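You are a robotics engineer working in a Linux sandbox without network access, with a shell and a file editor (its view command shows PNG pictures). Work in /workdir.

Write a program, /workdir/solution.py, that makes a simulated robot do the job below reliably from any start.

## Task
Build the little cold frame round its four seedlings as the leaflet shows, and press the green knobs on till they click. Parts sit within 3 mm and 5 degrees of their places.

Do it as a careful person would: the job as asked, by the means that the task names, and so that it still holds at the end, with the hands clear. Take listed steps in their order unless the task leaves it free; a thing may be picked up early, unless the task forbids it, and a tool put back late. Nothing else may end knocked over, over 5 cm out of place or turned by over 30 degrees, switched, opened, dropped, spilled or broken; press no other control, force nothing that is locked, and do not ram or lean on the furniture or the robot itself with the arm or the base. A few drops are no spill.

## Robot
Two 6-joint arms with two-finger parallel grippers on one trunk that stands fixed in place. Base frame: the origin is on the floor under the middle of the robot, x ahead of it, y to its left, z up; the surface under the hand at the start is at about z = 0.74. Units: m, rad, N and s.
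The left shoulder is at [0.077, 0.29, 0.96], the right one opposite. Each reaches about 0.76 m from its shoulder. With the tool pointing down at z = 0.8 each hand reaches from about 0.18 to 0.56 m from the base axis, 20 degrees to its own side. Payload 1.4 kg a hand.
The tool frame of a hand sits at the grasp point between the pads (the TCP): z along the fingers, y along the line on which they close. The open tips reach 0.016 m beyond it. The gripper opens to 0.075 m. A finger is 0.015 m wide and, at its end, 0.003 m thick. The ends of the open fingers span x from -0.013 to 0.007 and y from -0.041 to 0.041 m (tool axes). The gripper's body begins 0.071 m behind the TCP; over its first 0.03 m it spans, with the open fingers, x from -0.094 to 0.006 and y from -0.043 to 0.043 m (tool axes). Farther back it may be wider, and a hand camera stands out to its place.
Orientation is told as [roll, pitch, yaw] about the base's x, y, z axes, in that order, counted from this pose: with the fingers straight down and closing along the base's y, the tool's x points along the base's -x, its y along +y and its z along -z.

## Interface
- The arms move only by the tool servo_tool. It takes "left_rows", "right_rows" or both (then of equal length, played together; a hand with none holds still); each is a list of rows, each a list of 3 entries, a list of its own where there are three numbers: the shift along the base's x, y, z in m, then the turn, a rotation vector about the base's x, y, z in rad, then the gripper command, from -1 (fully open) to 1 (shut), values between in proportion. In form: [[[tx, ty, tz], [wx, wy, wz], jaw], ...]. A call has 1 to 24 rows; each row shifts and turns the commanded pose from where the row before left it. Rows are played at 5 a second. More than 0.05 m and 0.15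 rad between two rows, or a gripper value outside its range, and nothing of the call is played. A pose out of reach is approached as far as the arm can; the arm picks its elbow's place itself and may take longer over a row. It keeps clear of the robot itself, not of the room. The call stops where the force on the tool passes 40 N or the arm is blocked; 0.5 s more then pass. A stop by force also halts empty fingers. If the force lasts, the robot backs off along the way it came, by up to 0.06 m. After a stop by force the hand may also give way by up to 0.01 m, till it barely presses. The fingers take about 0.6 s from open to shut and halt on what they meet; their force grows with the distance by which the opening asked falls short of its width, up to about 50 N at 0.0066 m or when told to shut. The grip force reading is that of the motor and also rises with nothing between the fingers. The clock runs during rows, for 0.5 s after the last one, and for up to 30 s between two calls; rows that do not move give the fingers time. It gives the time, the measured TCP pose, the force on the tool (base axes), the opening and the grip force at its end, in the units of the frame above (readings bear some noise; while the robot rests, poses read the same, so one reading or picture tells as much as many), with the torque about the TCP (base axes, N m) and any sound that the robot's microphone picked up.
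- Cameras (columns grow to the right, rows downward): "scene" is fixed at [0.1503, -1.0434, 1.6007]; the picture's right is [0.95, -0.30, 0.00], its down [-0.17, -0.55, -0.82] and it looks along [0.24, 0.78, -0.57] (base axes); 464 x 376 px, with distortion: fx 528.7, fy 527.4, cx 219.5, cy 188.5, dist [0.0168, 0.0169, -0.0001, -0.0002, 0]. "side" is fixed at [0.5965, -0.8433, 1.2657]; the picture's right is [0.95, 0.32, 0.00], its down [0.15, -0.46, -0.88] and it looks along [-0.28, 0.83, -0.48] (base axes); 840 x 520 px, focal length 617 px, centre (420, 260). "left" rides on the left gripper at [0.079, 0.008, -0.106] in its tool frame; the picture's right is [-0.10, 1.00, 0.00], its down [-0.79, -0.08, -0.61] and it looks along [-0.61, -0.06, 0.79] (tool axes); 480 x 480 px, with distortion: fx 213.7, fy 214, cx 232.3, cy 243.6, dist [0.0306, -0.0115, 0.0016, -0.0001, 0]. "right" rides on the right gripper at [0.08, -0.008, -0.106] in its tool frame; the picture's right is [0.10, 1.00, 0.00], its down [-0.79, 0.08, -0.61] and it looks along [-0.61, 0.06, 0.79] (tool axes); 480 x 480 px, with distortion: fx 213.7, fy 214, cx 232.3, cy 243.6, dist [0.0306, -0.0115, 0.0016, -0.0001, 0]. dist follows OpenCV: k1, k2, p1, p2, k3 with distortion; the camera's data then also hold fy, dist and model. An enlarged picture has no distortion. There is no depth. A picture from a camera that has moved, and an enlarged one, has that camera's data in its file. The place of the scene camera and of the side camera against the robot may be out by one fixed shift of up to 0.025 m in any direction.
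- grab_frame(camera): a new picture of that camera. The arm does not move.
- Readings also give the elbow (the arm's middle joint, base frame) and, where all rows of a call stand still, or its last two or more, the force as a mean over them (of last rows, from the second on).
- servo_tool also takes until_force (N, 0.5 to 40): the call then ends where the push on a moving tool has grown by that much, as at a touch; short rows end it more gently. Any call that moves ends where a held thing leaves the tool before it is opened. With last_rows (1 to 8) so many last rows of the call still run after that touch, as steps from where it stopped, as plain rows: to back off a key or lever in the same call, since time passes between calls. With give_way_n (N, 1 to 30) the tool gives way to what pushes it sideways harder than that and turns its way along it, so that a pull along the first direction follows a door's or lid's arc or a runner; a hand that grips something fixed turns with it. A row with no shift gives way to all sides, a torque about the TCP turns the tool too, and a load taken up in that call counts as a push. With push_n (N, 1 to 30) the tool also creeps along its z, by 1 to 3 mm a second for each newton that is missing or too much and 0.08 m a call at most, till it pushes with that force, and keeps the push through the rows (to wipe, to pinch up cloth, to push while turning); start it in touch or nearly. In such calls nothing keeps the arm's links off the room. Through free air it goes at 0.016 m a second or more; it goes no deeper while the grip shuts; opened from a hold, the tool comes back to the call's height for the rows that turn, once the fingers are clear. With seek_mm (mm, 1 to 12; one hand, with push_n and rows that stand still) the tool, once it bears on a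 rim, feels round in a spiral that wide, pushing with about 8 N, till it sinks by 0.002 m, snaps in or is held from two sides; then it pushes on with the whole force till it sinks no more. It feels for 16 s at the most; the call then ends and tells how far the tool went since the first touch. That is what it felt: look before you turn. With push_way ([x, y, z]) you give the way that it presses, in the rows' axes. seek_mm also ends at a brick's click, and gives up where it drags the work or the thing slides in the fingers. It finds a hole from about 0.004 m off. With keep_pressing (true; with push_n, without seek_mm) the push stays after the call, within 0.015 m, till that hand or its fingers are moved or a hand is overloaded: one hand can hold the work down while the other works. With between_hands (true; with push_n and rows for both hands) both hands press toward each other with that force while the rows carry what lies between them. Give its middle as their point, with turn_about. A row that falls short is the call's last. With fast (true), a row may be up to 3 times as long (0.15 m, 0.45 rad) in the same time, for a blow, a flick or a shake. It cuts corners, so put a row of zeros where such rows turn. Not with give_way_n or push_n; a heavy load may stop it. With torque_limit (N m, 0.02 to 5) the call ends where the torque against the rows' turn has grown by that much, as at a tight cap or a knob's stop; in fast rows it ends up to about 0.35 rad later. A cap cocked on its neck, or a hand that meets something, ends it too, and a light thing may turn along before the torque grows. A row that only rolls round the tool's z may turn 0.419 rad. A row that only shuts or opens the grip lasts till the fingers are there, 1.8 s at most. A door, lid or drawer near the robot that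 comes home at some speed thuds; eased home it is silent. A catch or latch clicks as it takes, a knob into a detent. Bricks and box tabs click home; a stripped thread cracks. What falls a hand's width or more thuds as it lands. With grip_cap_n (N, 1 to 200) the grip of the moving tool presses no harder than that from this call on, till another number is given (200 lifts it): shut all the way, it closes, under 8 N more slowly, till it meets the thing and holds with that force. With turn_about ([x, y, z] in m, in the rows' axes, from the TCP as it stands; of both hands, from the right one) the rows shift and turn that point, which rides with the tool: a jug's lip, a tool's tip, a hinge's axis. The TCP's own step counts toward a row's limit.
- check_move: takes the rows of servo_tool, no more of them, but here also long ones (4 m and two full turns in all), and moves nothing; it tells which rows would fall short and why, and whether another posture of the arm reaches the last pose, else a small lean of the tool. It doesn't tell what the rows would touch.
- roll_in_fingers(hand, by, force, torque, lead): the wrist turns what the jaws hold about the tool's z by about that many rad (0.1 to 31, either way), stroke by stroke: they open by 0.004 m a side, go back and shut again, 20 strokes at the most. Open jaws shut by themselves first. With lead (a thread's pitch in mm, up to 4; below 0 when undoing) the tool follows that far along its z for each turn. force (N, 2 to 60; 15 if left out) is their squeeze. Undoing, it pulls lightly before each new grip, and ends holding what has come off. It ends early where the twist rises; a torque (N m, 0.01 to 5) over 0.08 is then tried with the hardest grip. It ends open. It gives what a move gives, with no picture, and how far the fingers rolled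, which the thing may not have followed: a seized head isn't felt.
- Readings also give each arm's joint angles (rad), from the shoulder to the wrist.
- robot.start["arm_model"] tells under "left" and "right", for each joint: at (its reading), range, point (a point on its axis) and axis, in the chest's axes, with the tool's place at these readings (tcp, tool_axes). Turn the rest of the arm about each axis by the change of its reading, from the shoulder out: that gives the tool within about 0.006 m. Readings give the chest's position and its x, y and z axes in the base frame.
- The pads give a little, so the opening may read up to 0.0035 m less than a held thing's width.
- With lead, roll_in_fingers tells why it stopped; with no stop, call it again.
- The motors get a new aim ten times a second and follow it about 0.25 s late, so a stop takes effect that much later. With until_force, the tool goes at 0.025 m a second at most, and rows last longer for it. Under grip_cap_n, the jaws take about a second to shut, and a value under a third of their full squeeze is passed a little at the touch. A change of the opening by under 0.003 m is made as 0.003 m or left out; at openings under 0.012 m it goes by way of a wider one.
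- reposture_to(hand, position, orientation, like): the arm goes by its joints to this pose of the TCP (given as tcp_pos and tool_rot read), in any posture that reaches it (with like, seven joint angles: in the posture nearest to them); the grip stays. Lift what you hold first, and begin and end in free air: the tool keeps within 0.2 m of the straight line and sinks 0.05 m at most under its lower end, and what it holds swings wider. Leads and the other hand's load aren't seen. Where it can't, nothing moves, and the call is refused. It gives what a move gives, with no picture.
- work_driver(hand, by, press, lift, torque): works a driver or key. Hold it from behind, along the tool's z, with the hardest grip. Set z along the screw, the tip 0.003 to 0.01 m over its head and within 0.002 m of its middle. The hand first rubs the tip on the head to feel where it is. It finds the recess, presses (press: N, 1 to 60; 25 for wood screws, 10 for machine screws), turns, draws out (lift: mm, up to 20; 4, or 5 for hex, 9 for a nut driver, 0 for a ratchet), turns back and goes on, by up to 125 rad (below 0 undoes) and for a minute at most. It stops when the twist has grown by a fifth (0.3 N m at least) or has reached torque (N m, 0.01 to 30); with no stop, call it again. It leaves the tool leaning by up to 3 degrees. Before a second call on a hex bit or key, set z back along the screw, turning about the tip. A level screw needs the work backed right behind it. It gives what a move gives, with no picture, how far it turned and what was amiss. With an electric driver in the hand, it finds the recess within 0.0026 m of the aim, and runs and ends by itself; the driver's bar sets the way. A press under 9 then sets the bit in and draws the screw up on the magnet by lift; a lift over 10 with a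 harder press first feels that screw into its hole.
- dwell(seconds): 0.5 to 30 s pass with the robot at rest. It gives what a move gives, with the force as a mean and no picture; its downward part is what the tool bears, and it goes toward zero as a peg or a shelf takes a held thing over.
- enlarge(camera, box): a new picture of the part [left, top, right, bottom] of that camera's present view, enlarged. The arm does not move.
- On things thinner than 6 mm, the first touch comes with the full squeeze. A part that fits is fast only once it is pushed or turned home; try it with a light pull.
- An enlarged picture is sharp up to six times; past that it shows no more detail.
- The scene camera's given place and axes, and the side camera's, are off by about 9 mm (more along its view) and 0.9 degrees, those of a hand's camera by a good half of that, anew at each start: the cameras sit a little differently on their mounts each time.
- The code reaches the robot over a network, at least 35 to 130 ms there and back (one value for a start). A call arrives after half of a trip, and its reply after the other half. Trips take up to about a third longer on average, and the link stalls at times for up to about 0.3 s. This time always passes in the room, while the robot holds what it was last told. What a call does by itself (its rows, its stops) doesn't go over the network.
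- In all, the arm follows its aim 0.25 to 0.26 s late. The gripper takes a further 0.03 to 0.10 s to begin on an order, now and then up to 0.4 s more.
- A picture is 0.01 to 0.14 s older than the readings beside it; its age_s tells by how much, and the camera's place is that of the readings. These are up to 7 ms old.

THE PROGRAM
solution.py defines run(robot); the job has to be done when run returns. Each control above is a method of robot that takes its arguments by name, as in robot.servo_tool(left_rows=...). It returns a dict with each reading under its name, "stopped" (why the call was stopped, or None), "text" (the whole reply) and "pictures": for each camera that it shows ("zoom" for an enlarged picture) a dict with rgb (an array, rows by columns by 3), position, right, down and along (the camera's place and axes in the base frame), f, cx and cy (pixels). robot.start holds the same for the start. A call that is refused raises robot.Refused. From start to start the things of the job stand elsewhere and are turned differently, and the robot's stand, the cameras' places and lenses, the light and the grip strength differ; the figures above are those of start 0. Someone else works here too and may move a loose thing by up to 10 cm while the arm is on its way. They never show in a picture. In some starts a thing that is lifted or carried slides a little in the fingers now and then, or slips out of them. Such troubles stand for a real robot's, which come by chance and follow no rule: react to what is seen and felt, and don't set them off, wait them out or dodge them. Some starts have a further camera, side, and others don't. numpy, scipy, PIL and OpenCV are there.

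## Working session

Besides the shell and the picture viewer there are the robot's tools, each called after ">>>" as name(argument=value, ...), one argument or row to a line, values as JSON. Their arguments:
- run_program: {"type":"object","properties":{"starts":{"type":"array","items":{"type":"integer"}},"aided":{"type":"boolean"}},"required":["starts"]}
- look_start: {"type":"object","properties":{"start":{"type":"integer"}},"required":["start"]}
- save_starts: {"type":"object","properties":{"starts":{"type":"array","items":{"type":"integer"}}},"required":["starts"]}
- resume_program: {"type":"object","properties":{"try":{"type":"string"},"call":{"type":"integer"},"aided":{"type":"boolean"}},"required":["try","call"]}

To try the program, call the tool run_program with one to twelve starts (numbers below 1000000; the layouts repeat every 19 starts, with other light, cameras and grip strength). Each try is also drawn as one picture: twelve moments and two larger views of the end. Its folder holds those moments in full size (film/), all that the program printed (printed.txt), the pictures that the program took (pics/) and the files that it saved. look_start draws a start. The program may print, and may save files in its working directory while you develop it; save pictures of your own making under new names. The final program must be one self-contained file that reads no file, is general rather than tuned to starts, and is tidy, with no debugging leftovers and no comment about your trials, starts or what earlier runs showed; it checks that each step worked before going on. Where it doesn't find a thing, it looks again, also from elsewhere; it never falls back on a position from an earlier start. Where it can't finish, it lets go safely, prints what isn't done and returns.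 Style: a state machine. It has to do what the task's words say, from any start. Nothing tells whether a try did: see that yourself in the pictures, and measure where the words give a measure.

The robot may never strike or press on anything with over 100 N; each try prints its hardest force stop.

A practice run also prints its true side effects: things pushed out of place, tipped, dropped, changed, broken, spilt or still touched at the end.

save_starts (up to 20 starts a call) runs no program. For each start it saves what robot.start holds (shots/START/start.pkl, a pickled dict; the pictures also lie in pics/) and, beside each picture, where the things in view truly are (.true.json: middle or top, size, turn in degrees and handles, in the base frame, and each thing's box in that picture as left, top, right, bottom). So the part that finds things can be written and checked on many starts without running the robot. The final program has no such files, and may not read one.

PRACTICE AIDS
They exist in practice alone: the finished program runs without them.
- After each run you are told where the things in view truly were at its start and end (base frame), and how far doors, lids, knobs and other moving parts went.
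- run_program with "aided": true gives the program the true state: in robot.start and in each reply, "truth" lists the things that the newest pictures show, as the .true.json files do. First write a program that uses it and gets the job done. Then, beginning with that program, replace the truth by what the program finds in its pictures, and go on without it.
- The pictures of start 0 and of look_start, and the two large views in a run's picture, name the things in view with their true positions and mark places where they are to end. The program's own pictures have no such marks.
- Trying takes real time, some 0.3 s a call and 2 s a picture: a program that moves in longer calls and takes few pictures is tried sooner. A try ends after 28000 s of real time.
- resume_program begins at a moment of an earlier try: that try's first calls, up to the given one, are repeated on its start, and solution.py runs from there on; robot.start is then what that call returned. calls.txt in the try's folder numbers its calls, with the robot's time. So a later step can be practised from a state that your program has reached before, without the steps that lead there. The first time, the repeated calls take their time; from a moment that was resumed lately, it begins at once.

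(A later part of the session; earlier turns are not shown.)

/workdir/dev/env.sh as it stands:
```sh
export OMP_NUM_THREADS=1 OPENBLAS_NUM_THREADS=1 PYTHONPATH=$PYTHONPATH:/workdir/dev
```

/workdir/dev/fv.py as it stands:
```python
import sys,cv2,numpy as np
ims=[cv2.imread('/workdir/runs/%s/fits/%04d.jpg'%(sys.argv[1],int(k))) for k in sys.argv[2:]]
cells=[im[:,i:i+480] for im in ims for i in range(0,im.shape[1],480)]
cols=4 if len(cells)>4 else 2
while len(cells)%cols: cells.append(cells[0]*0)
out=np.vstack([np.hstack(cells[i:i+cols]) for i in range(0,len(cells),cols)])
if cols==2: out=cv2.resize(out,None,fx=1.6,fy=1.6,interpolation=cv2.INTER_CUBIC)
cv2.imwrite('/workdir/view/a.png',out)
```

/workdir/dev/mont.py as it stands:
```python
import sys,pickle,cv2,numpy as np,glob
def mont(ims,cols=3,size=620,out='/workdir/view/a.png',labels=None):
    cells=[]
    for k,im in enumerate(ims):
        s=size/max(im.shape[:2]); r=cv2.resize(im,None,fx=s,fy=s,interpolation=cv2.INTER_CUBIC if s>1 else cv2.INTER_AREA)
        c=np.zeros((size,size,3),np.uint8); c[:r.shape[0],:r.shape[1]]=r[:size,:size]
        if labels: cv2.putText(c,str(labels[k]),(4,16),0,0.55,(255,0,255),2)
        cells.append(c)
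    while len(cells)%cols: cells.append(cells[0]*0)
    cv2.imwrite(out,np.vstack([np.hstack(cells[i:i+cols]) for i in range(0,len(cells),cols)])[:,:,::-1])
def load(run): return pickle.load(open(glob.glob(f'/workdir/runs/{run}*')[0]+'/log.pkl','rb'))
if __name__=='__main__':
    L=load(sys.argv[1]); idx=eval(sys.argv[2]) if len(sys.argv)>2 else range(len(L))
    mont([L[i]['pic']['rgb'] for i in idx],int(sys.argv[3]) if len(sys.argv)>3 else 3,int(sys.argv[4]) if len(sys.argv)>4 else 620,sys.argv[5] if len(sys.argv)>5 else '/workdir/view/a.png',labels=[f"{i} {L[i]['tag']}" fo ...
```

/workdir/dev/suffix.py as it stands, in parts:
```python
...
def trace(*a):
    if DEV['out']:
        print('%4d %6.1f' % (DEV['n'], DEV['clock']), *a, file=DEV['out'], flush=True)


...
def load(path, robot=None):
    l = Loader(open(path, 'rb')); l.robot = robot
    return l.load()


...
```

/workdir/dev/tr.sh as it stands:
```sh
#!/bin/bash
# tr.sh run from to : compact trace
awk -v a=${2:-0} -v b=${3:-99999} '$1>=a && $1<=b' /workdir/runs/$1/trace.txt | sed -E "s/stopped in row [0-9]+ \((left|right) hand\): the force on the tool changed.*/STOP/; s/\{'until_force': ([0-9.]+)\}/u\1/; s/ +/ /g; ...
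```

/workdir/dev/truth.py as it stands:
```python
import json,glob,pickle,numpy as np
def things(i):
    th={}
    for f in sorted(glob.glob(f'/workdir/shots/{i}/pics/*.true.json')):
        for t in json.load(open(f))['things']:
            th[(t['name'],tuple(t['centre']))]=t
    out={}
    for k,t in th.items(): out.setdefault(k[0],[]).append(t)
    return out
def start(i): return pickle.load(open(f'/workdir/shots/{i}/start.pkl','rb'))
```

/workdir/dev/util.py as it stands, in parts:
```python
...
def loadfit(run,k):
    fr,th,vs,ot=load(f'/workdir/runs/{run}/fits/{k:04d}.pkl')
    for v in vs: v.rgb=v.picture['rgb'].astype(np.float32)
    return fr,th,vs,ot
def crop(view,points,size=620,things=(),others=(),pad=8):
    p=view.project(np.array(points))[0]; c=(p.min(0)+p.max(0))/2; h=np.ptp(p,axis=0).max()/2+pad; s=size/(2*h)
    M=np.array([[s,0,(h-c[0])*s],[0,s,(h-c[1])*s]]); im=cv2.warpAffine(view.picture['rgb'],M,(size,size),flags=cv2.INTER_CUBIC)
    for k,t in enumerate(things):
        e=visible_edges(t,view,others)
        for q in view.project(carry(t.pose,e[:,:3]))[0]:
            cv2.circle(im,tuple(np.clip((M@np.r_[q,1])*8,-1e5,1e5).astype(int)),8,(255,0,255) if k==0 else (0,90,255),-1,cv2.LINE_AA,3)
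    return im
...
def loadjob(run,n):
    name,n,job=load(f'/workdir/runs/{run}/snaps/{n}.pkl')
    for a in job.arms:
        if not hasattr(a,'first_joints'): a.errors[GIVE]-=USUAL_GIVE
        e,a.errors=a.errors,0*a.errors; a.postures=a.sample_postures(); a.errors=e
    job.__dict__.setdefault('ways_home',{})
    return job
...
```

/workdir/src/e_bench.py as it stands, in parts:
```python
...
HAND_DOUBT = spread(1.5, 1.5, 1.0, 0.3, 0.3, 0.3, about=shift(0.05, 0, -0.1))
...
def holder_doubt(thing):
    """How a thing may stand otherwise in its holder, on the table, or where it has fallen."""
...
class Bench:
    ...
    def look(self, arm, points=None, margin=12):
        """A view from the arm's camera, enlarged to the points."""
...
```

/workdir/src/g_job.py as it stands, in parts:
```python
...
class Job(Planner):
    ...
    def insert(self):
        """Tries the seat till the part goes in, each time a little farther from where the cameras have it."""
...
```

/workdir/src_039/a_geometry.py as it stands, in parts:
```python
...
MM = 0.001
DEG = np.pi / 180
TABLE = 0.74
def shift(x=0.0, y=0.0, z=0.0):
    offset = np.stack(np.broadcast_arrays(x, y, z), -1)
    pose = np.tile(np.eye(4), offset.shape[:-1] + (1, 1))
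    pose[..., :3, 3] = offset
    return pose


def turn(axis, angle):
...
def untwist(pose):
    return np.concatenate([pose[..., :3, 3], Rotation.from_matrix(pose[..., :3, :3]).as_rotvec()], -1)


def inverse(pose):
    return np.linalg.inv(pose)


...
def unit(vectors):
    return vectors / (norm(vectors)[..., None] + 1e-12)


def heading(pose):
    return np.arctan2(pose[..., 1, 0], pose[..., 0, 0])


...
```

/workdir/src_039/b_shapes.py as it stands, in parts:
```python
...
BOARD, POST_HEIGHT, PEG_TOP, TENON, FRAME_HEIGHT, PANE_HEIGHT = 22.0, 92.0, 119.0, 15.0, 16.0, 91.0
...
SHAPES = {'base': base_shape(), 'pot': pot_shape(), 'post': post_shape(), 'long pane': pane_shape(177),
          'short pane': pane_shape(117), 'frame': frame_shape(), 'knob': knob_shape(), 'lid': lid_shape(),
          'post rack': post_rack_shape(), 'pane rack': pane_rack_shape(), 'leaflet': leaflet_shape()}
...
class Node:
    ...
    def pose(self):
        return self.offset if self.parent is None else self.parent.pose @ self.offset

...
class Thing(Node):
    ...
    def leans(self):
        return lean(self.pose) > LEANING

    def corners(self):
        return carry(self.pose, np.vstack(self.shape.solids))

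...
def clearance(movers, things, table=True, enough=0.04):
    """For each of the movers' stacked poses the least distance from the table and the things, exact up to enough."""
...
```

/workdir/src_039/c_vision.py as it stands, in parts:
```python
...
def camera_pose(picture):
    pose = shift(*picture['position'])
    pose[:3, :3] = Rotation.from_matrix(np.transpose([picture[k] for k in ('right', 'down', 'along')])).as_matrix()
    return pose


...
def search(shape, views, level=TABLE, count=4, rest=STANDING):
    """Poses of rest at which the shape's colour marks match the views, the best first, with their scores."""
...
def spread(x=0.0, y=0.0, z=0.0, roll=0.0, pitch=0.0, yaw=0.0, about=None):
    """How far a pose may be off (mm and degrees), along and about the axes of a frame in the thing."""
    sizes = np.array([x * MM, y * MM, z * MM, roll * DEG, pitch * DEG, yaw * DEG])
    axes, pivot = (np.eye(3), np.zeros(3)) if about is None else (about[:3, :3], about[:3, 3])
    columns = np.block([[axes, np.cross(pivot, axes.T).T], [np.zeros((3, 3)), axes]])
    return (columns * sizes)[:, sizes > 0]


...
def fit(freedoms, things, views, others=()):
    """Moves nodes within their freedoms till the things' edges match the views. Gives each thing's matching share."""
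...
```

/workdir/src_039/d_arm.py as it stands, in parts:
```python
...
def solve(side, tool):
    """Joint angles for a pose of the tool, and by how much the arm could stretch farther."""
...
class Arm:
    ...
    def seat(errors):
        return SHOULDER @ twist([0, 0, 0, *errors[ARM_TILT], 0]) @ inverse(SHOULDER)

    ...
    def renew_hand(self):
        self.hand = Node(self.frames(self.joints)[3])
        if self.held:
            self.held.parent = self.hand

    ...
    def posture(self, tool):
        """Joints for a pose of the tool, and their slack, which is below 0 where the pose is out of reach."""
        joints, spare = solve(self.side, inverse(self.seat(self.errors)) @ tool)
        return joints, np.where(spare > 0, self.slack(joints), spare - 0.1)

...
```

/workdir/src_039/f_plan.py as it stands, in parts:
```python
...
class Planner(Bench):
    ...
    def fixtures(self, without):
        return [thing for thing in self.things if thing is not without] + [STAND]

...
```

View /workdir/view/a.png

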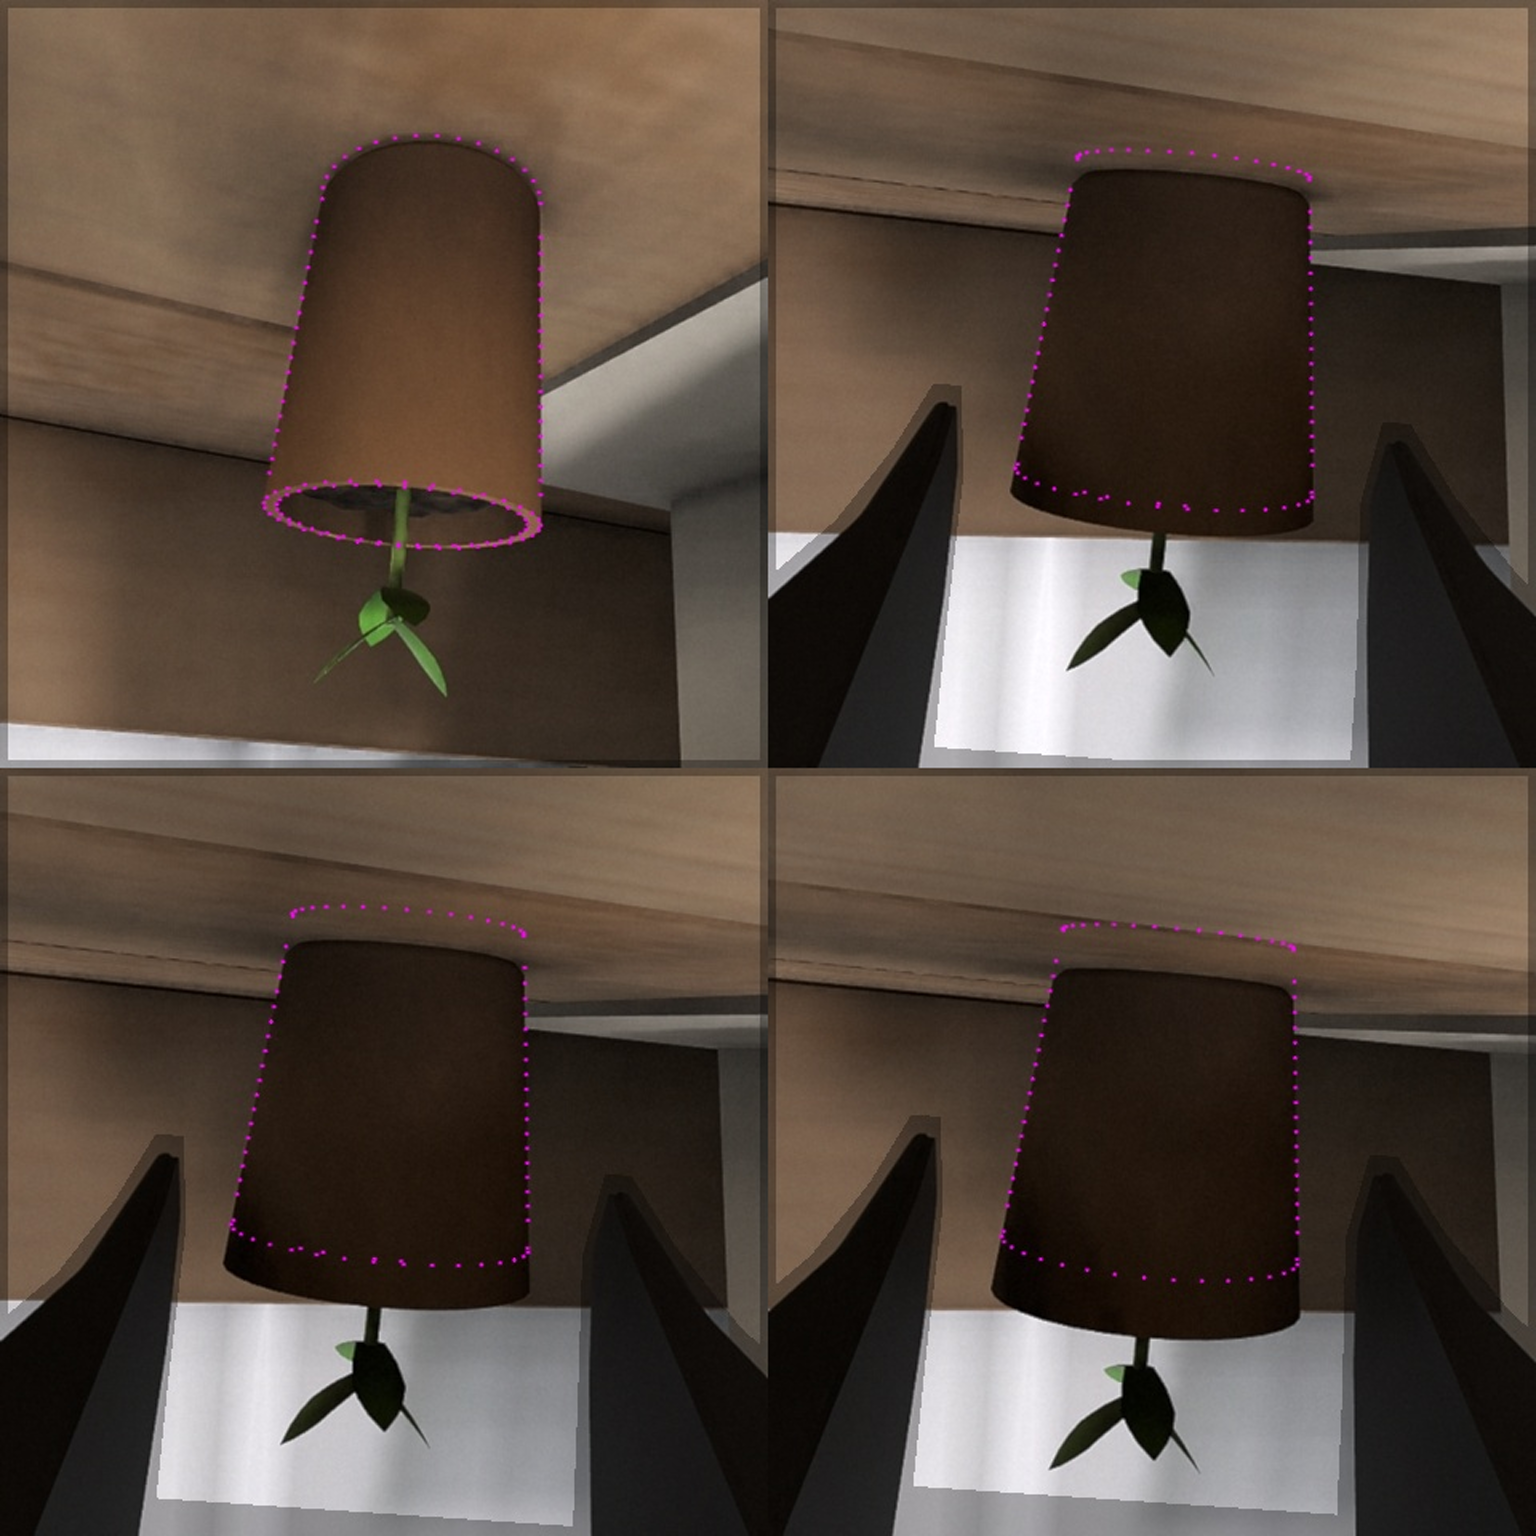

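```bash
cd /workdir; grep -n "^def fit" -A62 src/c_vision.py; grep -n "^def spread" -A8 src/*.py; grep -n "^class Node" -A22 src/b_shapes.py
```

```text
221:def fit(freedoms, things, views, others=()):
222-    """Moves nodes within their freedoms till the things' edges match the views. Gives each thing's matching share."""
223-    owners = np.repeat(range(len(freedoms)), [freedom.shape[1] for freedom in freedoms.values()])
224-    amounts, random = np.zeros(len(owners)), np.random.default_rng(0)
225-    for boldness, count in ((1.0, 100), (0.2, 20), (0.0, 1)):
226-        seen = [(thing, view, visible_edges(thing, view, others)) for thing in things for view in views]
227-        probes = [Probe(*sighting) for sighting in seen if len(sighting[2]) >= 8]
228-        if not probes:
229-            return np.zeros(len(things))
230-        jacobian = np.block([[probe.jacobian(node) @ freedom for node, freedom in freedoms.items()] for probe in probes])
231-        sizes = np.array([len(probe.pixels) for probe in probes])
232-        doubt = min(boldness * np.percentile(norm(jacobian), 80), 25.0)
233-        offsets, strengths = [np.vstack(part) for part in zip(*[probe.scan(int(2.5 * doubt) + 4) for probe in probes])]
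234-        trust, step = np.repeat(20 / np.maximum(sizes, 60), sizes), 0 * amounts
235-        widths = np.geomspace(max(doubt / 4, 1.0), 1.0 if boldness else 0.7, 3)
236-        for owner in range(len(freedoms) if boldness else 1):
237-            steps = np.where(owners == owner, random.normal(0, 1.1 * boldness, (count, len(owners))), step)
238-            steps[0] = step
239-            step, support = attract(jacobian, trust, offsets, strengths, amounts, steps, widths)
240-        for owner, (node, freedom) in enumerate(freedoms.items()):
241-            node.offset = node.offset @ twist(freedom @ step[owners == owner])
242-        amounts += step
243-    sampled = np.repeat([things.index(probe.thing) for probe in probes], sizes)
244-    return np.bincount(sampled, support, len(things)) / np.bincount(sampled, None, len(things)).clip(40, None)
245-
246-
247-def best_fit(node, starts, freedoms, things, views, others, handicap=0.0):
248-    """Fits with the node at each of the offsets and keeps the best match. The first start has the handicap for it."""
249-    known, trials = {other: other.offset for other in [node, *freedoms]}, []
250-    for start in starts:
251-        for other, offset in {**known, node: start}.items():
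252-            other.offset = offset
253-        shares = fit(freedoms, things, views, others)
254-        moved = shares[[thing.rides_on(node) for thing in things]]
255-        trials.append((moved[0] + moved[1:].max(initial=0) - handicap * bool(trials), shares, [other.offset for other in known]))
256-    _, shares, offsets = max(trials, key=lambda trial: trial[0])
257-    for other, offset in zip(known, offsets):
258-        other.offset = offset
259-    return shares
260-
261-
262-def groove_signs(post, view, others):
263-    """For each side of the post: above 0 where the view shows a dark groove, below 0 where it shows none."""
264-    signs, eye = np.zeros(4), view.pose[:3, 3]
265-    for side, (spots, axis) in itertools.product(range(4), ((grid([11], [0], range(15, 90, 10)), 0),
266-                                                             (grid((8, 9, 10), [0], [POST_HEIGHT]), 2))):
267-        pose = post.pose @ turn('z', side * 90 * DEG)
268-        points = carry(pose, np.vstack([spots + (0, y, 0) for y in (0, -7, 7)]) * MM)
269-        rays, pixels = unit(eye - points), view.project(points)[0]
270-        shown = (rays @ pose[:3, axis] > 0.3) & (lookup(view.clear, pixels) > 0.5)
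271-        for other in others:
272-            shown &= ~other.hides(points + 0.003 * rays, eye)
273-        shown = shown.reshape(3, -1).all(0)
274-        middle, *flanks = np.log(lookup(view.rgb, pixels).sum(1) + 10).reshape(3, -1)
275-        if shown.sum() > 1:
276-            signs[side] += np.clip(np.median((np.min(flanks, 0) - middle)[shown]) / 0.3 - 1, -1, 1)
277-    return signs
src/c_vision.py:138:def spread(x=0.0, y=0.0, z=0.0, roll=0.0, pitch=0.0, yaw=0.0, about=None):
src/c_vision.py-139-    """How far a pose may be off (mm and degrees), along and about the axes of a frame in the thing."""
src/c_vision.py-140-    sizes = np.array([x * MM, y * MM, z * MM, roll * DEG, pitch * DEG, yaw * DEG])
src/c_vision.py-141-    axes, pivot = (np.eye(3), np.zeros(3)) if about is None else (about[:3, :3], about[:3, 3])
src/c_vision.py-142-    columns = np.block([[axes, np.cross(pivot, axes.T).T], [np.zeros((3, 3)), axes]])
src/c_vision.py-143-    return (columns * sizes)[:, sizes > 0]
src/c_vision.py-144-
src/c_vision.py-145-
src/c_vision.py-146-def edges_toward(thing, eye):
249:class Node:
250-    """Has a pose, and may ride on a parent node at an offset."""
251-
252-    def __init__(self, offset, parent=None):
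253-        self.offset, self.parent = offset, parent
254-
255-    @property
256-    def pose(self):
257-        return self.offset if self.parent is None else self.parent.pose @ self.offset
258-
259-    def ride(self, parent):
260-        self.offset, self.parent = self.pose if parent is None else inverse(parent.pose) @ self.pose, parent
261-
262-    def rides_on(self, node):
263-        return self is node or (self.parent is not None and self.parent.rides_on(node))
264-
265-
266-class Thing(Node):
267-    def __init__(self, kind, offset, parent=None, shape=None):
268-        super().__init__(offset, parent)
269-        self.kind, self.shape = kind, shape or SHAPES[kind]
270-
271-    def middle(self):
```

```bash
cd /workdir/dev; . ./env.sh; cat > w4.py <<'EOF'
from util import *
rows=[]
for d in sorted(glob.glob('/workdir/runs/039_*')+glob.glob('/workdir/runs/043_*')+glob.glob('/workdir/runs/036_*')+glob.glob('/workdir/runs/033_*')):
    run=os.path.basename(d)
    for l in open(d+'/trace.txt'):
        w=l.split()
        if 'STATE grasp' in l: side=1 if w[4]=='right' else -1
        if ' fit ' in l and w[4]=='sight' and w[5] in('pot','lid','frame'):
            try: fr,th,vs,ot=loadfit(run,int(w[3]))
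            except Exception: continue
            if len(vs)>1 or th[0].parent or th[0].leans(): continue
            h=vs[0].parent; q=solve(side,h.pose)[0]; a=h.pose[:3,3].copy()
            fr={h:spread(1.5,1.5,4,.3,.3,.3,about=shift(.05,0,-.1)) if 0 else 3*HAND_DOUBT,th[0]:holder_doubt(th[0])}
            s=fit(fr,th,vs,ot)[0]
            if s>.55: rows.append((q[2],(h.pose[2,3]-a[2]-th[0].pose[2,3]+TABLE)*1000,s))
rows=np.array(rows); np.save('/tmp/rows.npy',rows)
for lo,hi in zip([0,.5,.7,.9,1.1,1.4,1.8],[.5,.7,.9,1.1,1.4,1.8,3]):
    r=rows[(rows[:,0]>=lo)&(rows[:,0]<hi)]
    if len(r): print(lo,hi,len(r),'mean %.1f sd %.1f min %.1f max %.1f share %.2f'%(r[:,1].mean(),r[:,1].std(),r[:,1].min(),r[:,1].max(),r[:,2].mean()))
EOF
time python w4.py
```

```text
0 0.5 2 mean -8.1 sd 1.7 min -9.8 max -6.5 share 0.82
0.5 0.7 13 mean -1.8 sd 2.5 min -6.9 max 1.4 share 0.81
0.7 0.9 43 mean -0.2 sd 1.2 min -2.5 max 3.1 share 0.78
0.9 1.1 90 mean -0.5 sd 1.3 min -4.2 max 2.4 share 0.79
1.1 1.4 108 mean -0.7 sd 1.1 min -3.7 max 1.6 share 0.76
1.4 1.8 84 mean -0.6 sd 0.9 min -4.1 max 1.0 share 0.78
1.8 3 408 mean -0.6 sd 0.7 min -3.0 max 1.1 share 0.80
real	0m54.152s
user	0m51.638s
sys	0m0.795s
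```

```bash
cd /workdir; cat dev/tq.sh; grep -n "STATE grasp\|TROUBLE\|seek\|JUMP" runs/043_start84/trace.txt | awk -F: '{print $2}' | awk '$1>=200 && $1<680' | cut -c1-170
```

```text
#!/bin/bash
W=220 bash /workdir/dev/tr.sh $1 $2 $3 | grep -v "rows u10" | awk '/ off /{sub(/^[0-9]+ /,"",$0); printf " %s",$0; next}{printf "\n%s",$0}' | sed -E 's/ measure / m /; s/([^0-9])0\.([0-9])/\1.\2/g' | cut -c1-${C:-200}; echo
 200  282.2 STATE grasp right pot [ 628.68 -287.05  740.  ] to [411. 124. 752.] tilt 30
 233  324.4 STATE grasp right post [ 496.2  -167.12  761.74] to [375. 261. 762.] tilt 50
 306  386.6 STATE grasp left post [ 510.89 -111.36  761.78] to [505. 262. 762.] tilt 40
 321  409.7 TROUBLE the post can not be brought to its place as it is held
 374  467.6   JUMP 89 find_again base [0.67] 2.1/0.2 [440.63 164.82 762.  ] [0. 0. 1.]
 374  467.6   JUMP 90 find_again post rack [0.68] 6.0/0.2 [ 503.73 -134.31  739.98] [0. 0. 1.]
 374  467.6   JUMP 91 find_again pane rack [0.5] 2.3/0.0 [535.18 471.36 739.55] [0. 0. 1.]
 380  478.1 STATE grasp right post [ 482.7  -214.01  761.75] to [375.  70. 762.] tilt 20
 417  524.0 STATE grasp left post [375.03  71.63 762.39] to [505. 261. 762.] tilt 10
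 458  565.3 STATE grasp left post [527.76 -50.66 760.75] to [505.  71. 762.] tilt 40
 500  609.6 STATE grasp right post [ 511.54 -105.5   762.06] to [376.  70. 762.] tilt 20
 505  618.5 TROUBLE the post is not where it should be
 534  659.8   JUMP 144 find_again base [0.66] 1.3/0.2 [440.62 165.41 762.  ] [0. 0. 1.]
 534  659.8   JUMP 145 find_again post rack [0.65] 1.0/0.0 [ 503.76 -133.79  739.15] [0. 0. 1.]
 534  659.8   JUMP 146 find_again pane rack [0.6] 3.7/0.1 [535.18 472.61 739.42] [0. 0. 1.]
 544  674.8   fit 162 seek post [0.15 0.84] post  1.6/0.2 hand 3.7/1.0 hand 1.2/0.2 post 0.7/0.7
 548  688.2   JUMP 163 examine post [0.51] 1043.8/163.7 [695.85 210.36 759.89] [-0.07  1.    0.  ]
 548  688.2   JUMP 164 examine post [0.44] 0.2/1.4 [695.71 210.39 759.99] [-0.06  1.   -0.01]
 552  697.6   JUMP 166 examine post [0.35] 556.4/110.6 [ 351.7  -220.84  725.37] [-0.06  0.94  0.34]
 552  697.6   JUMP 167 examine post [0.31] 1.1/2.2 [ 351.28 -221.29  726.34] [-0.09  0.93  0.36]
 556  710.6   JUMP 169 examine post [0.4] 161.2/26.2 [347.18 -57.18 733.83] [-0.35  0.83  0.44]
 556  710.6   JUMP 170 examine post [0.4] 0.1/0.0 [347.19 -57.18 733.88] [-0.35  0.83  0.44]
 560  721.3   JUMP 172 examine post [0.5] 612.9/156.7 [470.6  541.23 733.06] [-0.11 -0.87  0.48]
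 560  721.3   JUMP 173 examine post [0.52] 5.6/5.5 [471.75 540.1  727.71] [-0.12 -0.82  0.56]
 560  721.3   seek post False [ 515.79 -105.15  762.84] lean 1 True
 564  733.1   JUMP 175 examine knob [0.38] 46.4/158.5 [244.49 146.88 742.13] [-0.72 -0.29  0.63]
 564  733.1   seek knob False [264.15 104.51 740.  ] lean 0 False
 564  733.1 TROUBLE a post is not to be found
 594  790.2   JUMP 177 find_again base [0.75] 0.8/0.2 [440.73 164.64 762.  ] [0. 0. 1.]
 594  790.2   JUMP 178 find_again post rack [0.72] 1.7/0.0 [ 503.46 -134.16  739.5 ] [0. 0. 1.]
 594  790.2   JUMP 179 find_again pane rack [0.63] 10.9/0.0 [535.16 471.53 739.57] [0. 0. 1.]
 606  812.9   fit 195 seek post [0.18 0.92] post  1.9/0.2 hand 2.5/0.3 hand 1.9/0.4 post 1.0/1.8
 610  823.5   JUMP 196 examine post [0.5] 976.1/111.6 [468.63 434.34 741.84] [-0.08  0.92  0.4 ]
 610  823.5   JUMP 197 examine post [0.53] 3.4/3.1 [468.84 437.75 741.5 ] [-0.09  0.89  0.44]
 610  823.5   seek post True [468.65 436.45 753.14] lean 65 False
 614  836.0   JUMP 199 examine knob [0.38] 46.4/157.3 [244.14 146.81 741.41] [-0.7  -0.31  0.65]
 614  836.0   seek knob False [264.15 104.51 740.  ] lean 0 False
 614  836.0 TROUBLE a knob is not to be found
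 644  889.2   JUMP 201 find_again base [0.69] 1.1/0.1 [440.36 163.56 762.  ] [0. 0. 1.]
 644  889.2   JUMP 202 find_again post rack [0.66] 3.2/0.0 [ 502.76 -134.05  740.72] [0. 0. 1.]
 644  889.2   JUMP 203 find_again pane rack [0.62] 2.4/0.1 [535.25 471.79 739.99] [0. 0. 1.]
 650  901.6   JUMP 210 examine knob [0.79] 52.3/1.5 [231.32 142.4  735.55] [ 0.   -0.02  1.  ]
 650  901.6   seek knob True [231.35 142.42 740.  ] lean 0 False
 650  901.6 STATE grasp left frame [349.79 441.33 740.  ] to [330. 450. 740.] tilt 10
 672  933.8 TROUBLE no grasp gets the fallen post up
```

```bash
cd /workdir; W=150 bash dev/tr.sh 043_start84 500 508; cd dev; . ./env.sh; ks=$(awk '$1>=500 && $1<=506 && $3=="fit"{print $4}' ../runs/043_start84/trace.txt); python fv.py 043_start84 $ks
```

```text
500 fit 141 measure post [0.85 0.97 0. 0. ] base 0.1/0.0 hand 0.3/0.3 hand 0.6/0.1 post 0.8/0.3
500 off [ 0.46 -0.38 0.51] [ 0.04 -0.3 0.13] miss 0.7
500 STATE choose
500 STATE grasp right post [ 511.54 -105.5 762.06] to [376. 70. 762.] tilt 20
502 fit 142 sight post [0.13 0.81] post 2.3/0.0 hand 1.0/0.1 post 0.5/0.7
505 fit 143 sight post [0.08 0.87] post 1.2/0.0 hand 0.8/0.3 hand 1.1/0.4 post 0.3/0.6
505 TROUBLE the post is not where it should be
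505 STATE recover
506 r 1 rows {} at [509.5, -99.1, 899.6] F [-1.9, -0.5, -0.7] w 38.4 g 0.0 
507 r 1 rows {} at [509.5, -99.1, 899.6] F [-1.5, -0.8, -1.4] w 38.4 g 0.0 
508 STATE choose
508 STATE survey
```

View /workdir/runs/043_start84/film.png

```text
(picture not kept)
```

```bash
cd /workdir; W=150 bash dev/tr.sh 043_start84 345 402 | grep -v "rows u1[02]"; sed -n '346,356p' runs/043_start84/calls.txt
```

```text
345 l 1 rows u8 at [512.7, -106.9, 828.2] F [-2.4, 2.8, 0.5] w 21.3 g 52.9 
346 l 1 rows u8 at [512.7, -108.1, 818.2] F [-1.4, -0.1, 6.9] w 21.3 g 53.2 
348 fit 87 measure post [0.86 0.66 0.74 0.84] post 0.3/0.0 hand 0.5/0.1 hand 0.2/0.1 post 0.4/0.3
348 off [-0.77 1.25 0.83] [0.44 0.04 0.15] miss 1.6
348 STATE release
349 l 1 rows {} at [512.6, -108.2, 819.1] F [0.0, 1.1, 0.3] w 28.2 g 0.1 
350 STATE verify
352 fit 88 measure post [0.81 0.63 0.77 0.84] post 0.3/0.0 hand 1.6/0.1 hand 0.2/0.1 post 1.5/0.4
352 off [-0.81 1.02 0.72] [-0.19 0.01 -0.41] miss 1.3
352 STATE choose
352 STATE survey
374 JUMP 89 find_again base [0.67] 2.1/0.2 [440.63 164.82 762. ] [0. 0. 1.]
374 JUMP 90 find_again post rack [0.68] 6.0/0.2 [ 503.73 -134.31 739.98] [0. 0. 1.]
374 JUMP 91 find_again pane rack [0.5] 2.3/0.0 [535.18 471.36 739.55] [0. 0. 1.]
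376 fit 92 check_rack post rack [0.54] post 1.7/0.1
376 fit 93 check_rack post rack [0.54] post 0.0/0.0
376 fit 94 check_rack post [0.9] post 0.8/1.2
376 fit 95 check_rack post [0.23] post 0.9/1.5
376 fit 96 check_rack post [0.92] post 0.4/0.2
377 fit 97 check_rack post rack [0.55] post 0.1/0.1
377 fit 98 check_rack post rack [0.56] post 0.0/0.0
377 fit 99 check_rack post [0.9] post 0.3/0.1
377 fit 100 check_rack post [0.23] post 0.6/1.5
377 fit 101 check_rack post [0.92] post 0.2/0.1
378 fit 102 check_rack post rack [0.54] post 0.1/0.0
378 fit 103 check_rack post rack [0.54] post 0.0/0.0
378 fit 104 check_rack post [0.91] post 0.1/0.1
378 fit 105 check_rack post [0.28] post 2.4/1.3
378 fit 106 check_rack post [0.93] post 0.2/0.1
380 fit 107 check_rack pane rack [0.59] pane 4.8/0.1
380 fit 108 check_rack pane rack [0.6] pane 0.0/0.0
380 fit 109 check_rack short pane [0.69] short 0.2/0.2
380 fit 110 check_rack short pane [0.54] short 0.3/0.4
380 fit 111 check_rack long pane [0.6] long 0.1/0.1
380 fit 112 check_rack long pane [0.53] long 0.2/0.2
380 STATE choose
380 STATE grasp right post [ 482.7 -214.01 761.75] to [375. 70. 762.] tilt 20
382 fit 113 sight post [0.92 0.9 0. 0. ] post 0.4/0.1 hand 0.5/0.4 post 0.5/0.3
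387 fit 114 sight post [0.85 0.87 0. 0. ] post 0.4/0.1 hand 0.6/0.3 post 0.1/0.2
388 r 1 rows {'grip_cap_n': 200} at [480.6, -207.2, 842.6] F [0.9, -0.7, 1.8] w 21.3 g 53.3 
389 STATE carry
390 fit 115 carry post [0.92] post 1.4/0.4
392 STATE insert
394 fit 116 measure post [0.76 0.88 0.69] base 0.7/0.1 hand 0.7/0.1 hand 1.2/0.3 post 2.4/0.3
394 off [ 0.71 0.77 62. ] [ 0.72 -0.26 -0.3 ] miss 1.3
400 fit 117 measure post [0.74 0.89 0.23] base 0.0/0.0 hand 0.1/0.1 hand 0.6/0.2 post 0.5/0.2
400 off [ 1.07 -0.93 15.16] [ 0.01 -0.11 0.07] miss 1.4
346 430.1 s servo_tool
347 430.2 s enlarge
348 430.3 s enlarge
349 432.5 s servo_tool
350 433.7 s servo_tool
351 433.8 s enlarge
352 433.9 s enlarge
353 438.7 s servo_tool
354 438.8 s enlarge
355 440.1 s servo_tool
356 440.2 s enlarge
```

```bash
cd /workdir; ls runs/043_start84/pics | grep png | sed -n '1,3p'; ls runs/043_start84/pics | grep -c png; awk '$1<=354 && /enlarge/' runs/043_start84/calls.txt | wc -l; cat dev/mont.py
```

```text
000_left.png
000_right.png
000_scene.png
377
145
import sys,pickle,cv2,numpy as np,glob
def mont(ims,cols=3,size=620,out='/workdir/view/a.png',labels=None):
    cells=[]
    for k,im in enumerate(ims):
        s=size/max(im.shape[:2]); r=cv2.resize(im,None,fx=s,fy=s,interpolation=cv2.INTER_CUBIC if s>1 else cv2.INTER_AREA)
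        c=np.zeros((size,size,3),np.uint8); c[:r.shape[0],:r.shape[1]]=r[:size,:size]
        if labels: cv2.putText(c,str(labels[k]),(4,16),0,0.55,(255,0,255),2)
        cells.append(c)
    while len(cells)%cols: cells.append(cells[0]*0)
    cv2.imwrite(out,np.vstack([np.hstack(cells[i:i+cols]) for i in range(0,len(cells),cols)])[:,:,::-1])
def load(run): return pickle.load(open(glob.glob(f'/workdir/runs/{run}*')[0]+'/log.pkl','rb'))
if __name__=='__main__':
    L=load(sys.argv[1]); idx=eval(sys.argv[2]) if len(sys.argv)>2 else range(len(L))
    mont([L[i]['pic']['rgb'] for i in idx],int(sys.argv[3]) if len(sys.argv)>3 else 3,int(sys.argv[4]) if len(sys.argv)>4 else 620,sys.argv[5] if len(sys.argv)>5 else '/workdir/view/a.png',labels=[f"{i} {L[i]['tag']}" for i in idx])
```

```bash
cd /workdir/dev; . ./env.sh; cat > pv.py <<'EOF'
"""pv.py RUN call call ...: the pictures of these calls side by side"""
import sys,glob,cv2
from mont import mont
run=sys.argv[1]; calls=[int(l.split()[0]) for l in open(f'/workdir/runs/{run}/calls.txt') if 'enlarge' in l]
pics=sorted(p for p in glob.glob(f'/workdir/runs/{run}/pics/*.png') if '/000_' not in p)
want=[int(a) for a in sys.argv[2:]]
mont([cv2.imread(pics[calls.index(c)])[...,::-1] for c in want],cols=min(3,len(want)),size=440,labels=want)
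EOF
python pv.py 043_start84 351 354 356
```

```text
(no output)
```

View /workdir/view/a.png

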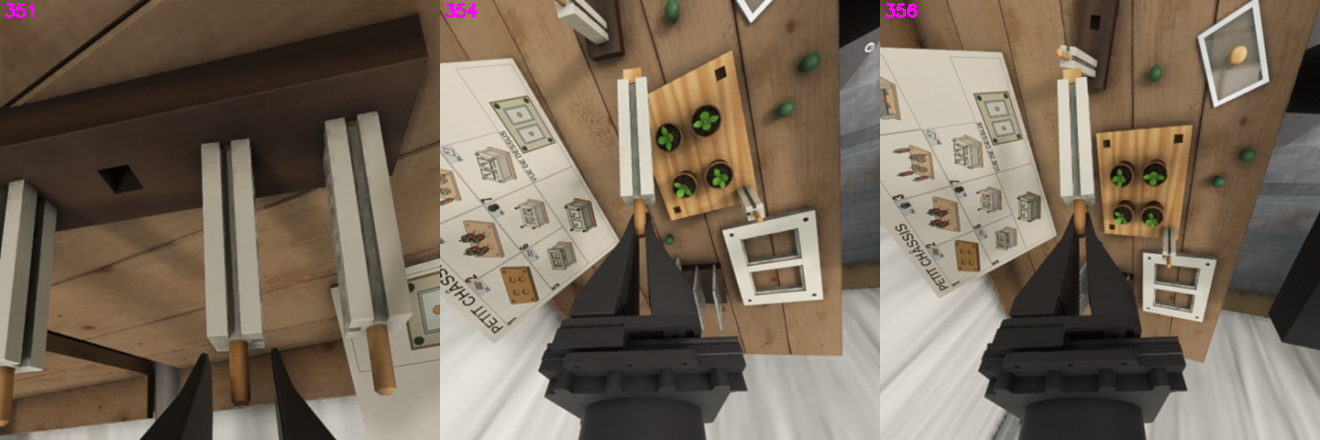

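```bash
cd /workdir/dev; . ./env.sh; cat > w5.py <<'EOF'
from util import *
for n in (306,321):
    j=loadjob('043_start84',n); arm,thing,grasp,seat=j.move
    g=grasp if n==306 else inverse(thing.offset)
    tool=seat.pose@g
    q,s=arm.posture(shift(z=np.array([0,.03,.065]))@tool); print(n,untwist(inverse(grasp)@g)*[1000,1000,1000,57,57,57],s,q, seat.pose[:3,3]*1000)
    parts=arm.parts(q,0.028)
    print([clearance(gr,j.fixtures(thing))*1000 for gr in (parts[:2],parts[2:3],parts[4:5],parts[5:])])
EOF
python w5.py; cd ..; W=150 bash dev/tr.sh 043_start86 0 70 | head -12;  cd dev; grep -c . /dev/null; awk '$1>=20 && $1<=28' ../runs/043_start86/calls.txt
```

```text
306 [-0.  0.  0. -0. -0.  0.] [0.16 0.16 0.03] [[0.25 0.95 1.16 1.25 2.24 1.89]
 [0.25 0.92 1.11 1.34 2.24 1.89]
 [0.25 0.89 1.01 1.46 2.24 1.89]] [505.15 261.89 762.  ]
[array([17.08, 34.71, 40.  ]), array([14.37, 40.  , 40.  ]), array([40., 40., 40.]), array([40., 40., 40.])]
321 [ 0.55  0.42 -1.18 -0.34 -1.29 -0.36] [0.13 0.12 0.  ] [[0.26 0.97 1.14 1.28 2.26 1.92]
 [0.26 0.94 1.08 1.37 2.26 1.92]
 [0.26 0.91 0.98 1.49 2.26 1.92]] [505.15 261.89 762.  ]
[array([15.6 , 35.37, 40.  ]), array([12.76, 38.74, 40.  ]), array([40., 40., 40.]), array([40., 40., 40.])]
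0 STATE wake
6 l 1 rows {} at [459.7, 266.3, 985.2] F [-2.6, 1.0, -0.6] w 75.2 g 0.1 
10 calibrate [0.2] [463.32 157.32]
20 calibrate [1.9 1.8 3.3 2.1 3.1 3.2] [458.37 154.98]
27 TROUBLE the base is not to be seen
27 STATE recover
27 STATE wake
32 l 1 rows {} at [371.3, 246.9, 990.9] F [0.9, -0.6, 0.6] w 75.2 g 0.1 
36 calibrate [0.4 0.5] [456.02 158.09]
46 calibrate [1.2 1.2 3.3 2.7 1.4 2.3 1.2] [455.83 155.97]
48 calibrate [1.3 1.5 3.5 2.8 1.5 2.2 1.2 1.1] [454.97 156.61]
59 r 1 rows {} at [329.2, 33.1, 960.4] F [0.4, 0.4, -0.3] w 75.2 g 0.1 
0
20 28.9 s enlarge
21 34.7 s servo_tool
22 37.8 s servo_tool
23 37.9 s enlarge
24 39.6 s servo_tool
25 39.7 s enlarge
26 45.4 s servo_tool
27 45.5 s enlarge
28 50.6 s servo_tool
```

```bash
cd /workdir/dev; . ./env.sh; python pv.py 043_start86 23 25 27; cd ..; bash dev/tq.sh 043_start86 60 100 | head -8;  grep "STATE grasp" runs/043_start86/trace.txt | awk '$1>250 && $1<460' | cut -c1-120
```

```text
63 calibrate [1.3 1.5 3.5 2.7 1.5 2.1 1.3 1.1 .5] [455.65 158.8 ]
73 calibrate [1.3 1.5 3.5 2.7 1.5 2.1 1.3 1.2 2.1 .9 1. 1.7 1.5 .6] [455.45 157.41]
75 calibrate [1.3 1.5 3.5 2.7 1.5 2.1 1.2 1.1 2. 1.2 1.1 1.5 1.5 .6 1. ] [455.29 157.42]
76 STATE survey
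94 JUMP 1 find_again base [.59] .2/.2 [455.08 157.32 762. ] [0. 0. 1.]
94 spot leaflet [[687.0, 118.0]]
94 spot frame [[357.0, 457.0]]
 267  425.6 STATE grasp right pot [ 402.5  -267.04  740.  ] to [472. 107. 752.] tilt 30
 293  455.2 STATE grasp right pot [ 563.73 -284.11  740.  ] to [412. 108. 752.] tilt 30
 326  496.0 STATE grasp right post [ 561.87 -123.59  760.6 ] to [378. 246. 763.] tilt 50
```

View /workdir/view/a.png

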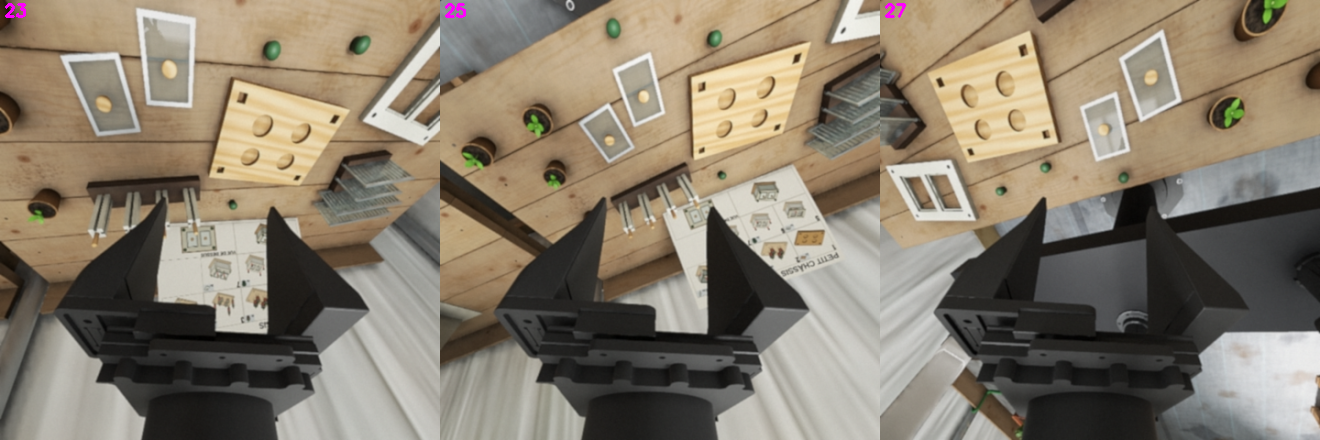

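```bash
cd /workdir; sed -n 1,137p src/c_vision.py
```

```text
from b_shapes import *

# ----------------------------------------------------------------------------
# Vision: a colour search finds things, an edge fit measures them.
# ----------------------------------------------------------------------------

WORK_AREA = (0.18, 0.84), (-0.6, 0.68)
CELL = 4 * MM
GREENS = ('pot', 'knob')


def camera_pose(picture):
    pose = shift(*picture['position'])
    pose[:3, :3] = Rotation.from_matrix(np.transpose([picture[k] for k in ('right', 'down', 'along')])).as_matrix()
    return pose


def project(picture, pose, points):
    """Pixels and depths of points in the world, for a camera at the pose."""
    seen = carry(inverse(pose), points)
    depth = np.maximum(seen[..., 2], 0.005)
    return seen[..., :2] / depth[..., None] * picture['f'] + (picture['cx'], picture['cy']), depth


def lookup(image, pixels):
    flat = pixels.reshape(len(pixels), -1, 2).astype(np.float32)
    values = cv2.remap(image, flat, None, cv2.INTER_LINEAR, borderMode=cv2.BORDER_REPLICATE)
    return values.reshape(pixels.shape[:-1] + image.shape[2:])


def ramp(values, low, high):
    return np.clip((values - low) / (high - low), 0, 1)


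class View(Node):
    """A picture, its camera's pose, and the part of it that the robot's solids (screens) leave clear."""

    def __init__(self, picture, mount, hand=None, screens=(), table_colour=None):
        super().__init__(mount, hand)
        self.picture, self.table_colour = picture, table_colour
        self.rgb = picture['rgb'].astype(np.float32)
        self.maps = None
        self.clear = np.zeros(self.rgb.shape[:2], np.float32)
        self.clear[3:-3, 3:-3] = 1
        for corners in screens:
            self.blank(self.clear, corners)
        self.clear = cv2.erode(self.clear, np.ones((5, 5), np.uint8))

    def project(self, points):
        return project(self.picture, self.pose, points)

    def blank(self, image, corners):
        pixels, depth = self.project(corners)
        if depth.max() > 0.02:
            cv2.fillConvexPoly(image, cv2.convexHull(pixels.astype(np.int32)), 0)

    def colours(self):
        """Warmth, greenness and brightness."""
        red, green, blue = np.moveaxis(np.log(cv2.GaussianBlur(self.rgb, (0, 0), 0.9) + 6), 2, 0)
        return np.dstack([red - blue, green - (red + blue) / 2, (red + green + blue) / 3])

    def measure_table(self):
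        pixels = self.project(grid(np.arange(0.25, 0.7, 0.01), np.arange(-0.45, 0.5, 0.01), [TABLE]))[0]
        colours = lookup(self.colours(), pixels)[lookup(self.clear, pixels) > 0.5]
        wood = colours[colours[:, 0] > np.percentile(colours[:, 0], 70) - 0.15]
        self.table_colour = np.median(wood, 0)

    def colour_map(self, name):
        if self.maps is None:
            warm, green, light = np.moveaxis(self.colours() - self.table_colour.astype(np.float32), 2, 0)
            cold, plant = ramp(warm, -0.1, -0.3), ramp(green, 0.13, 0.25)
            self.maps = {'pale': cold * (1 - plant) * ramp(light, -0.8, -0.4), 'dark': ramp(light, -0.25, -0.6),
                         'pine': ramp(green, 0.02, 0.055) * ramp(warm, -0.3, -0.12) * ramp(light, -0.4, -0.1) * (1 - plant),
                         'knob': plant * ramp(warm, -0.2, -0.4), 'leaf': plant * ramp(warm, -0.4, -0.2)}
        return self.maps[name]


def search(shape, views, level=TABLE, count=4, rest=STANDING):
    """Poses of rest at which the shape's colour marks match the views, the best first, with their scores."""
    marks = [(name, weight, carry(rest, points).round(3)) for name, weight, points in shape.marks]
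    pad = int(max(norm(points[:, :2]).max() for _, _, points in marks) / CELL) + 2
    xs, ys = [np.arange(low - pad * CELL, high + pad * CELL, CELL) for low, high in WORK_AREA]
    plane = np.dstack([*np.meshgrid(xs, ys, indexing='ij'), np.zeros((len(xs), len(ys)))])
    layers = {}
    for name, z in {(name, z) for name, _, points in marks for z in points[:, 2]}:
        total, weight = 0.0, 1e-3
        for view in views:
            pixels, depth = view.project(plane + (0, 0, level + z))
            trust = lookup(view.clear, pixels) * (0.4 / np.maximum(depth, 0.2)).astype(np.float32)
            total, weight = total + trust * lookup(view.colour_map(name), pixels), weight + trust
        layers[name, z] = total / weight
    yaws = np.arange(0, (shape.symmetry or DEG) if rest is STANDING else 2 * np.pi, 6 * DEG)
    scores = np.zeros((len(yaws), len(xs) - 2 * pad, len(ys) - 2 * pad), np.float32)
    for score, yaw in zip(scores, yaws):
        for name, weight, points in marks:
            for (i, j), z in zip(np.round(carry(turn('z', yaw), points)[:, :2] / CELL).astype(int) + pad, points[:, 2]):
                score += layers[name, z][i:i + score.shape[0], j:j + score.shape[1]] * (weight / len(points))
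    scores /= sum(weight for _, weight, _ in marks if weight > 0)
    found, apart = [], int(min(shape.radius, 0.04) / CELL) + 1
    for _ in range(count):
        k, i, j = np.unravel_index(scores.argmax(), scores.shape)
        found.append((shift(xs[i + pad], ys[j + pad], level) @ turn('z', yaws[k]) @ rest, float(scores[k, i, j])))
        scores[:, max(i - apart, 0):i + apart, max(j - apart, 0):j + apart] = -1
    return found


class Spots:
    """Small patches of a kind's first colour in several views, without those that known things explain."""

    SIZE, LEAST = block(0.018, 0.018, 0.014), 0.3

    def __init__(self, kind, views, known=()):
        self.views, self.maps = views, []
        for view in views:
            image = view.colour_map(SHAPES[kind].marks[0][0])
            sharp, soft = [cv2.GaussianBlur(image, (0, 0), size * view.picture['f']) for size in (0.018, 0.06)]
            self.maps.append((sharp - soft).clip(0, None) * view.clear)
        for thing in known:
            if thing.kind in (*GREENS, 'leaflet'):
                self.erase(thing.mark() + self.SIZE if thing.kind in GREENS else thing.corners())

    def erase(self, corners):
        for view, image in zip(self.views, self.maps):
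            view.blank(image, corners)

    def votes(self, points):
        return sum(lookup(image, view.project(points)[0]) for view, image in zip(self.views, self.maps))

    def take_best(self, ranges=(*WORK_AREA, (TABLE + 0.01, TABLE + 0.18))):
        """The place on which the views agree best, and their votes for it. Its patches don't count again."""
        places = np.stack(np.meshgrid(*[np.arange(low, high, 5 * MM) for low, high in ranges]), -1)
        votes = self.votes(places)
        best = places.reshape(-1, 3)[votes.argmax()]
        self.erase(best + self.SIZE)
        return best, votes.max()
```

```bash
cd /workdir/dev; . ./env.sh; cat >> util.py <<'EOF'
def picture(run,call):
    calls=[int(l.split()[0]) for l in open(f'/workdir/runs/{run}/calls.txt') if 'enlarge' in l]
    p=sorted(p for p in glob.glob(f'/workdir/runs/{run}/pics/*.png') if '/000_' not in p)[calls.index(call)]
    d=json.load(open(p[:-3]+'json')); d['rgb']=cv2.imread(p)[...,::-1].copy(); return d
EOF
cat > w6.py <<'EOF'
from util import *
j=loadjob('043_start86',27); arm=j.arms[1]; print(arm.table_colour, j.base.pose[:2,3], heading(j.base.pose)/DEG)
ims=[]
for c in (23,25,27):
    p=picture('043_start86',c)
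    q=solve(1,camera_pose(p)@inverse(arm.given_mount))[0]
    arm.reading=dict(arm.reading); arm.reading['right_joint angles']=np.insert(q,2,0); arm.renew_hand()
    arm.snap=lambda *a:p
    v=j.look(arm)
    r=search(SHAPES['base'],[v],level=TABLE+BOARD*MM,count=1)[0]; print(c,r[0][:2,3],heading(r[0])/DEG,r[1])
    for yaw in (0,90,12,-12,45,-45):
        base=Thing('base',r[0]@turn('z',yaw*DEG)); ray=unit((inverse(base.pose)@v.pose)[:3,3])
        if not yaw: ims.append(crop(v,base.corners(),440,[base],pad=60))
        s=fit({base:np.c_[spread(8,8,8,3,3,4),np.r_[.03*ray,0,0,0]]},[base],[v]); print('  ',yaw,s,base.pose[:3,3]*1000)
        if not yaw: ims.append(crop(v,base.corners(),440,[base],pad=30))
mont(ims[::2]+ims[1::2],3,440)
EOF
python w6.py
```

```text
[0.41 0.05 4.97] [0.46 0.15] 80.77797998484459
23 [0.44 0.22] 174.0 0.3924855589866638
   0 [0.37] [450.25 212.74 770.35]
   90 [0.34] [458.85 203.74 773.21]
   12 [0.38] [450.3  212.96 770.11]
   -12 [0.17] [445.29 213.66 763.45]
   45 [0.12] [436.78 214.22 779.74]
   -45 [0.12] [439.52 210.3  783.14]
25 [0.45 0.22] 174.0 0.3791957497596741
   0 [0.4] [446.76 198.   787.93]
   90 [0.27] [463.17 226.14 783.4 ]
   12 [0.41] [446.78 198.05 787.85]
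   -12 [0.32] [437.97 215.41 771.16]
   45 [0.13] [448.98 218.99 772.62]
   -45 [0.12] [443.75 211.1  788.48]
27 [0.46 0.23] 174.0 0.36539939045906067
   0 [0.35] [462.93 220.43 779.34]
   90 [0.29] [467.46 232.64 788.06]
   12 [0.35] [462.88 220.84 779.16]
   -12 [0.28] [456.31 244.56 751.3 ]
   45 [0.14] [460.66 235.5  753.12]
   -45 [0.1] [454.02 207.37 798.71]
```

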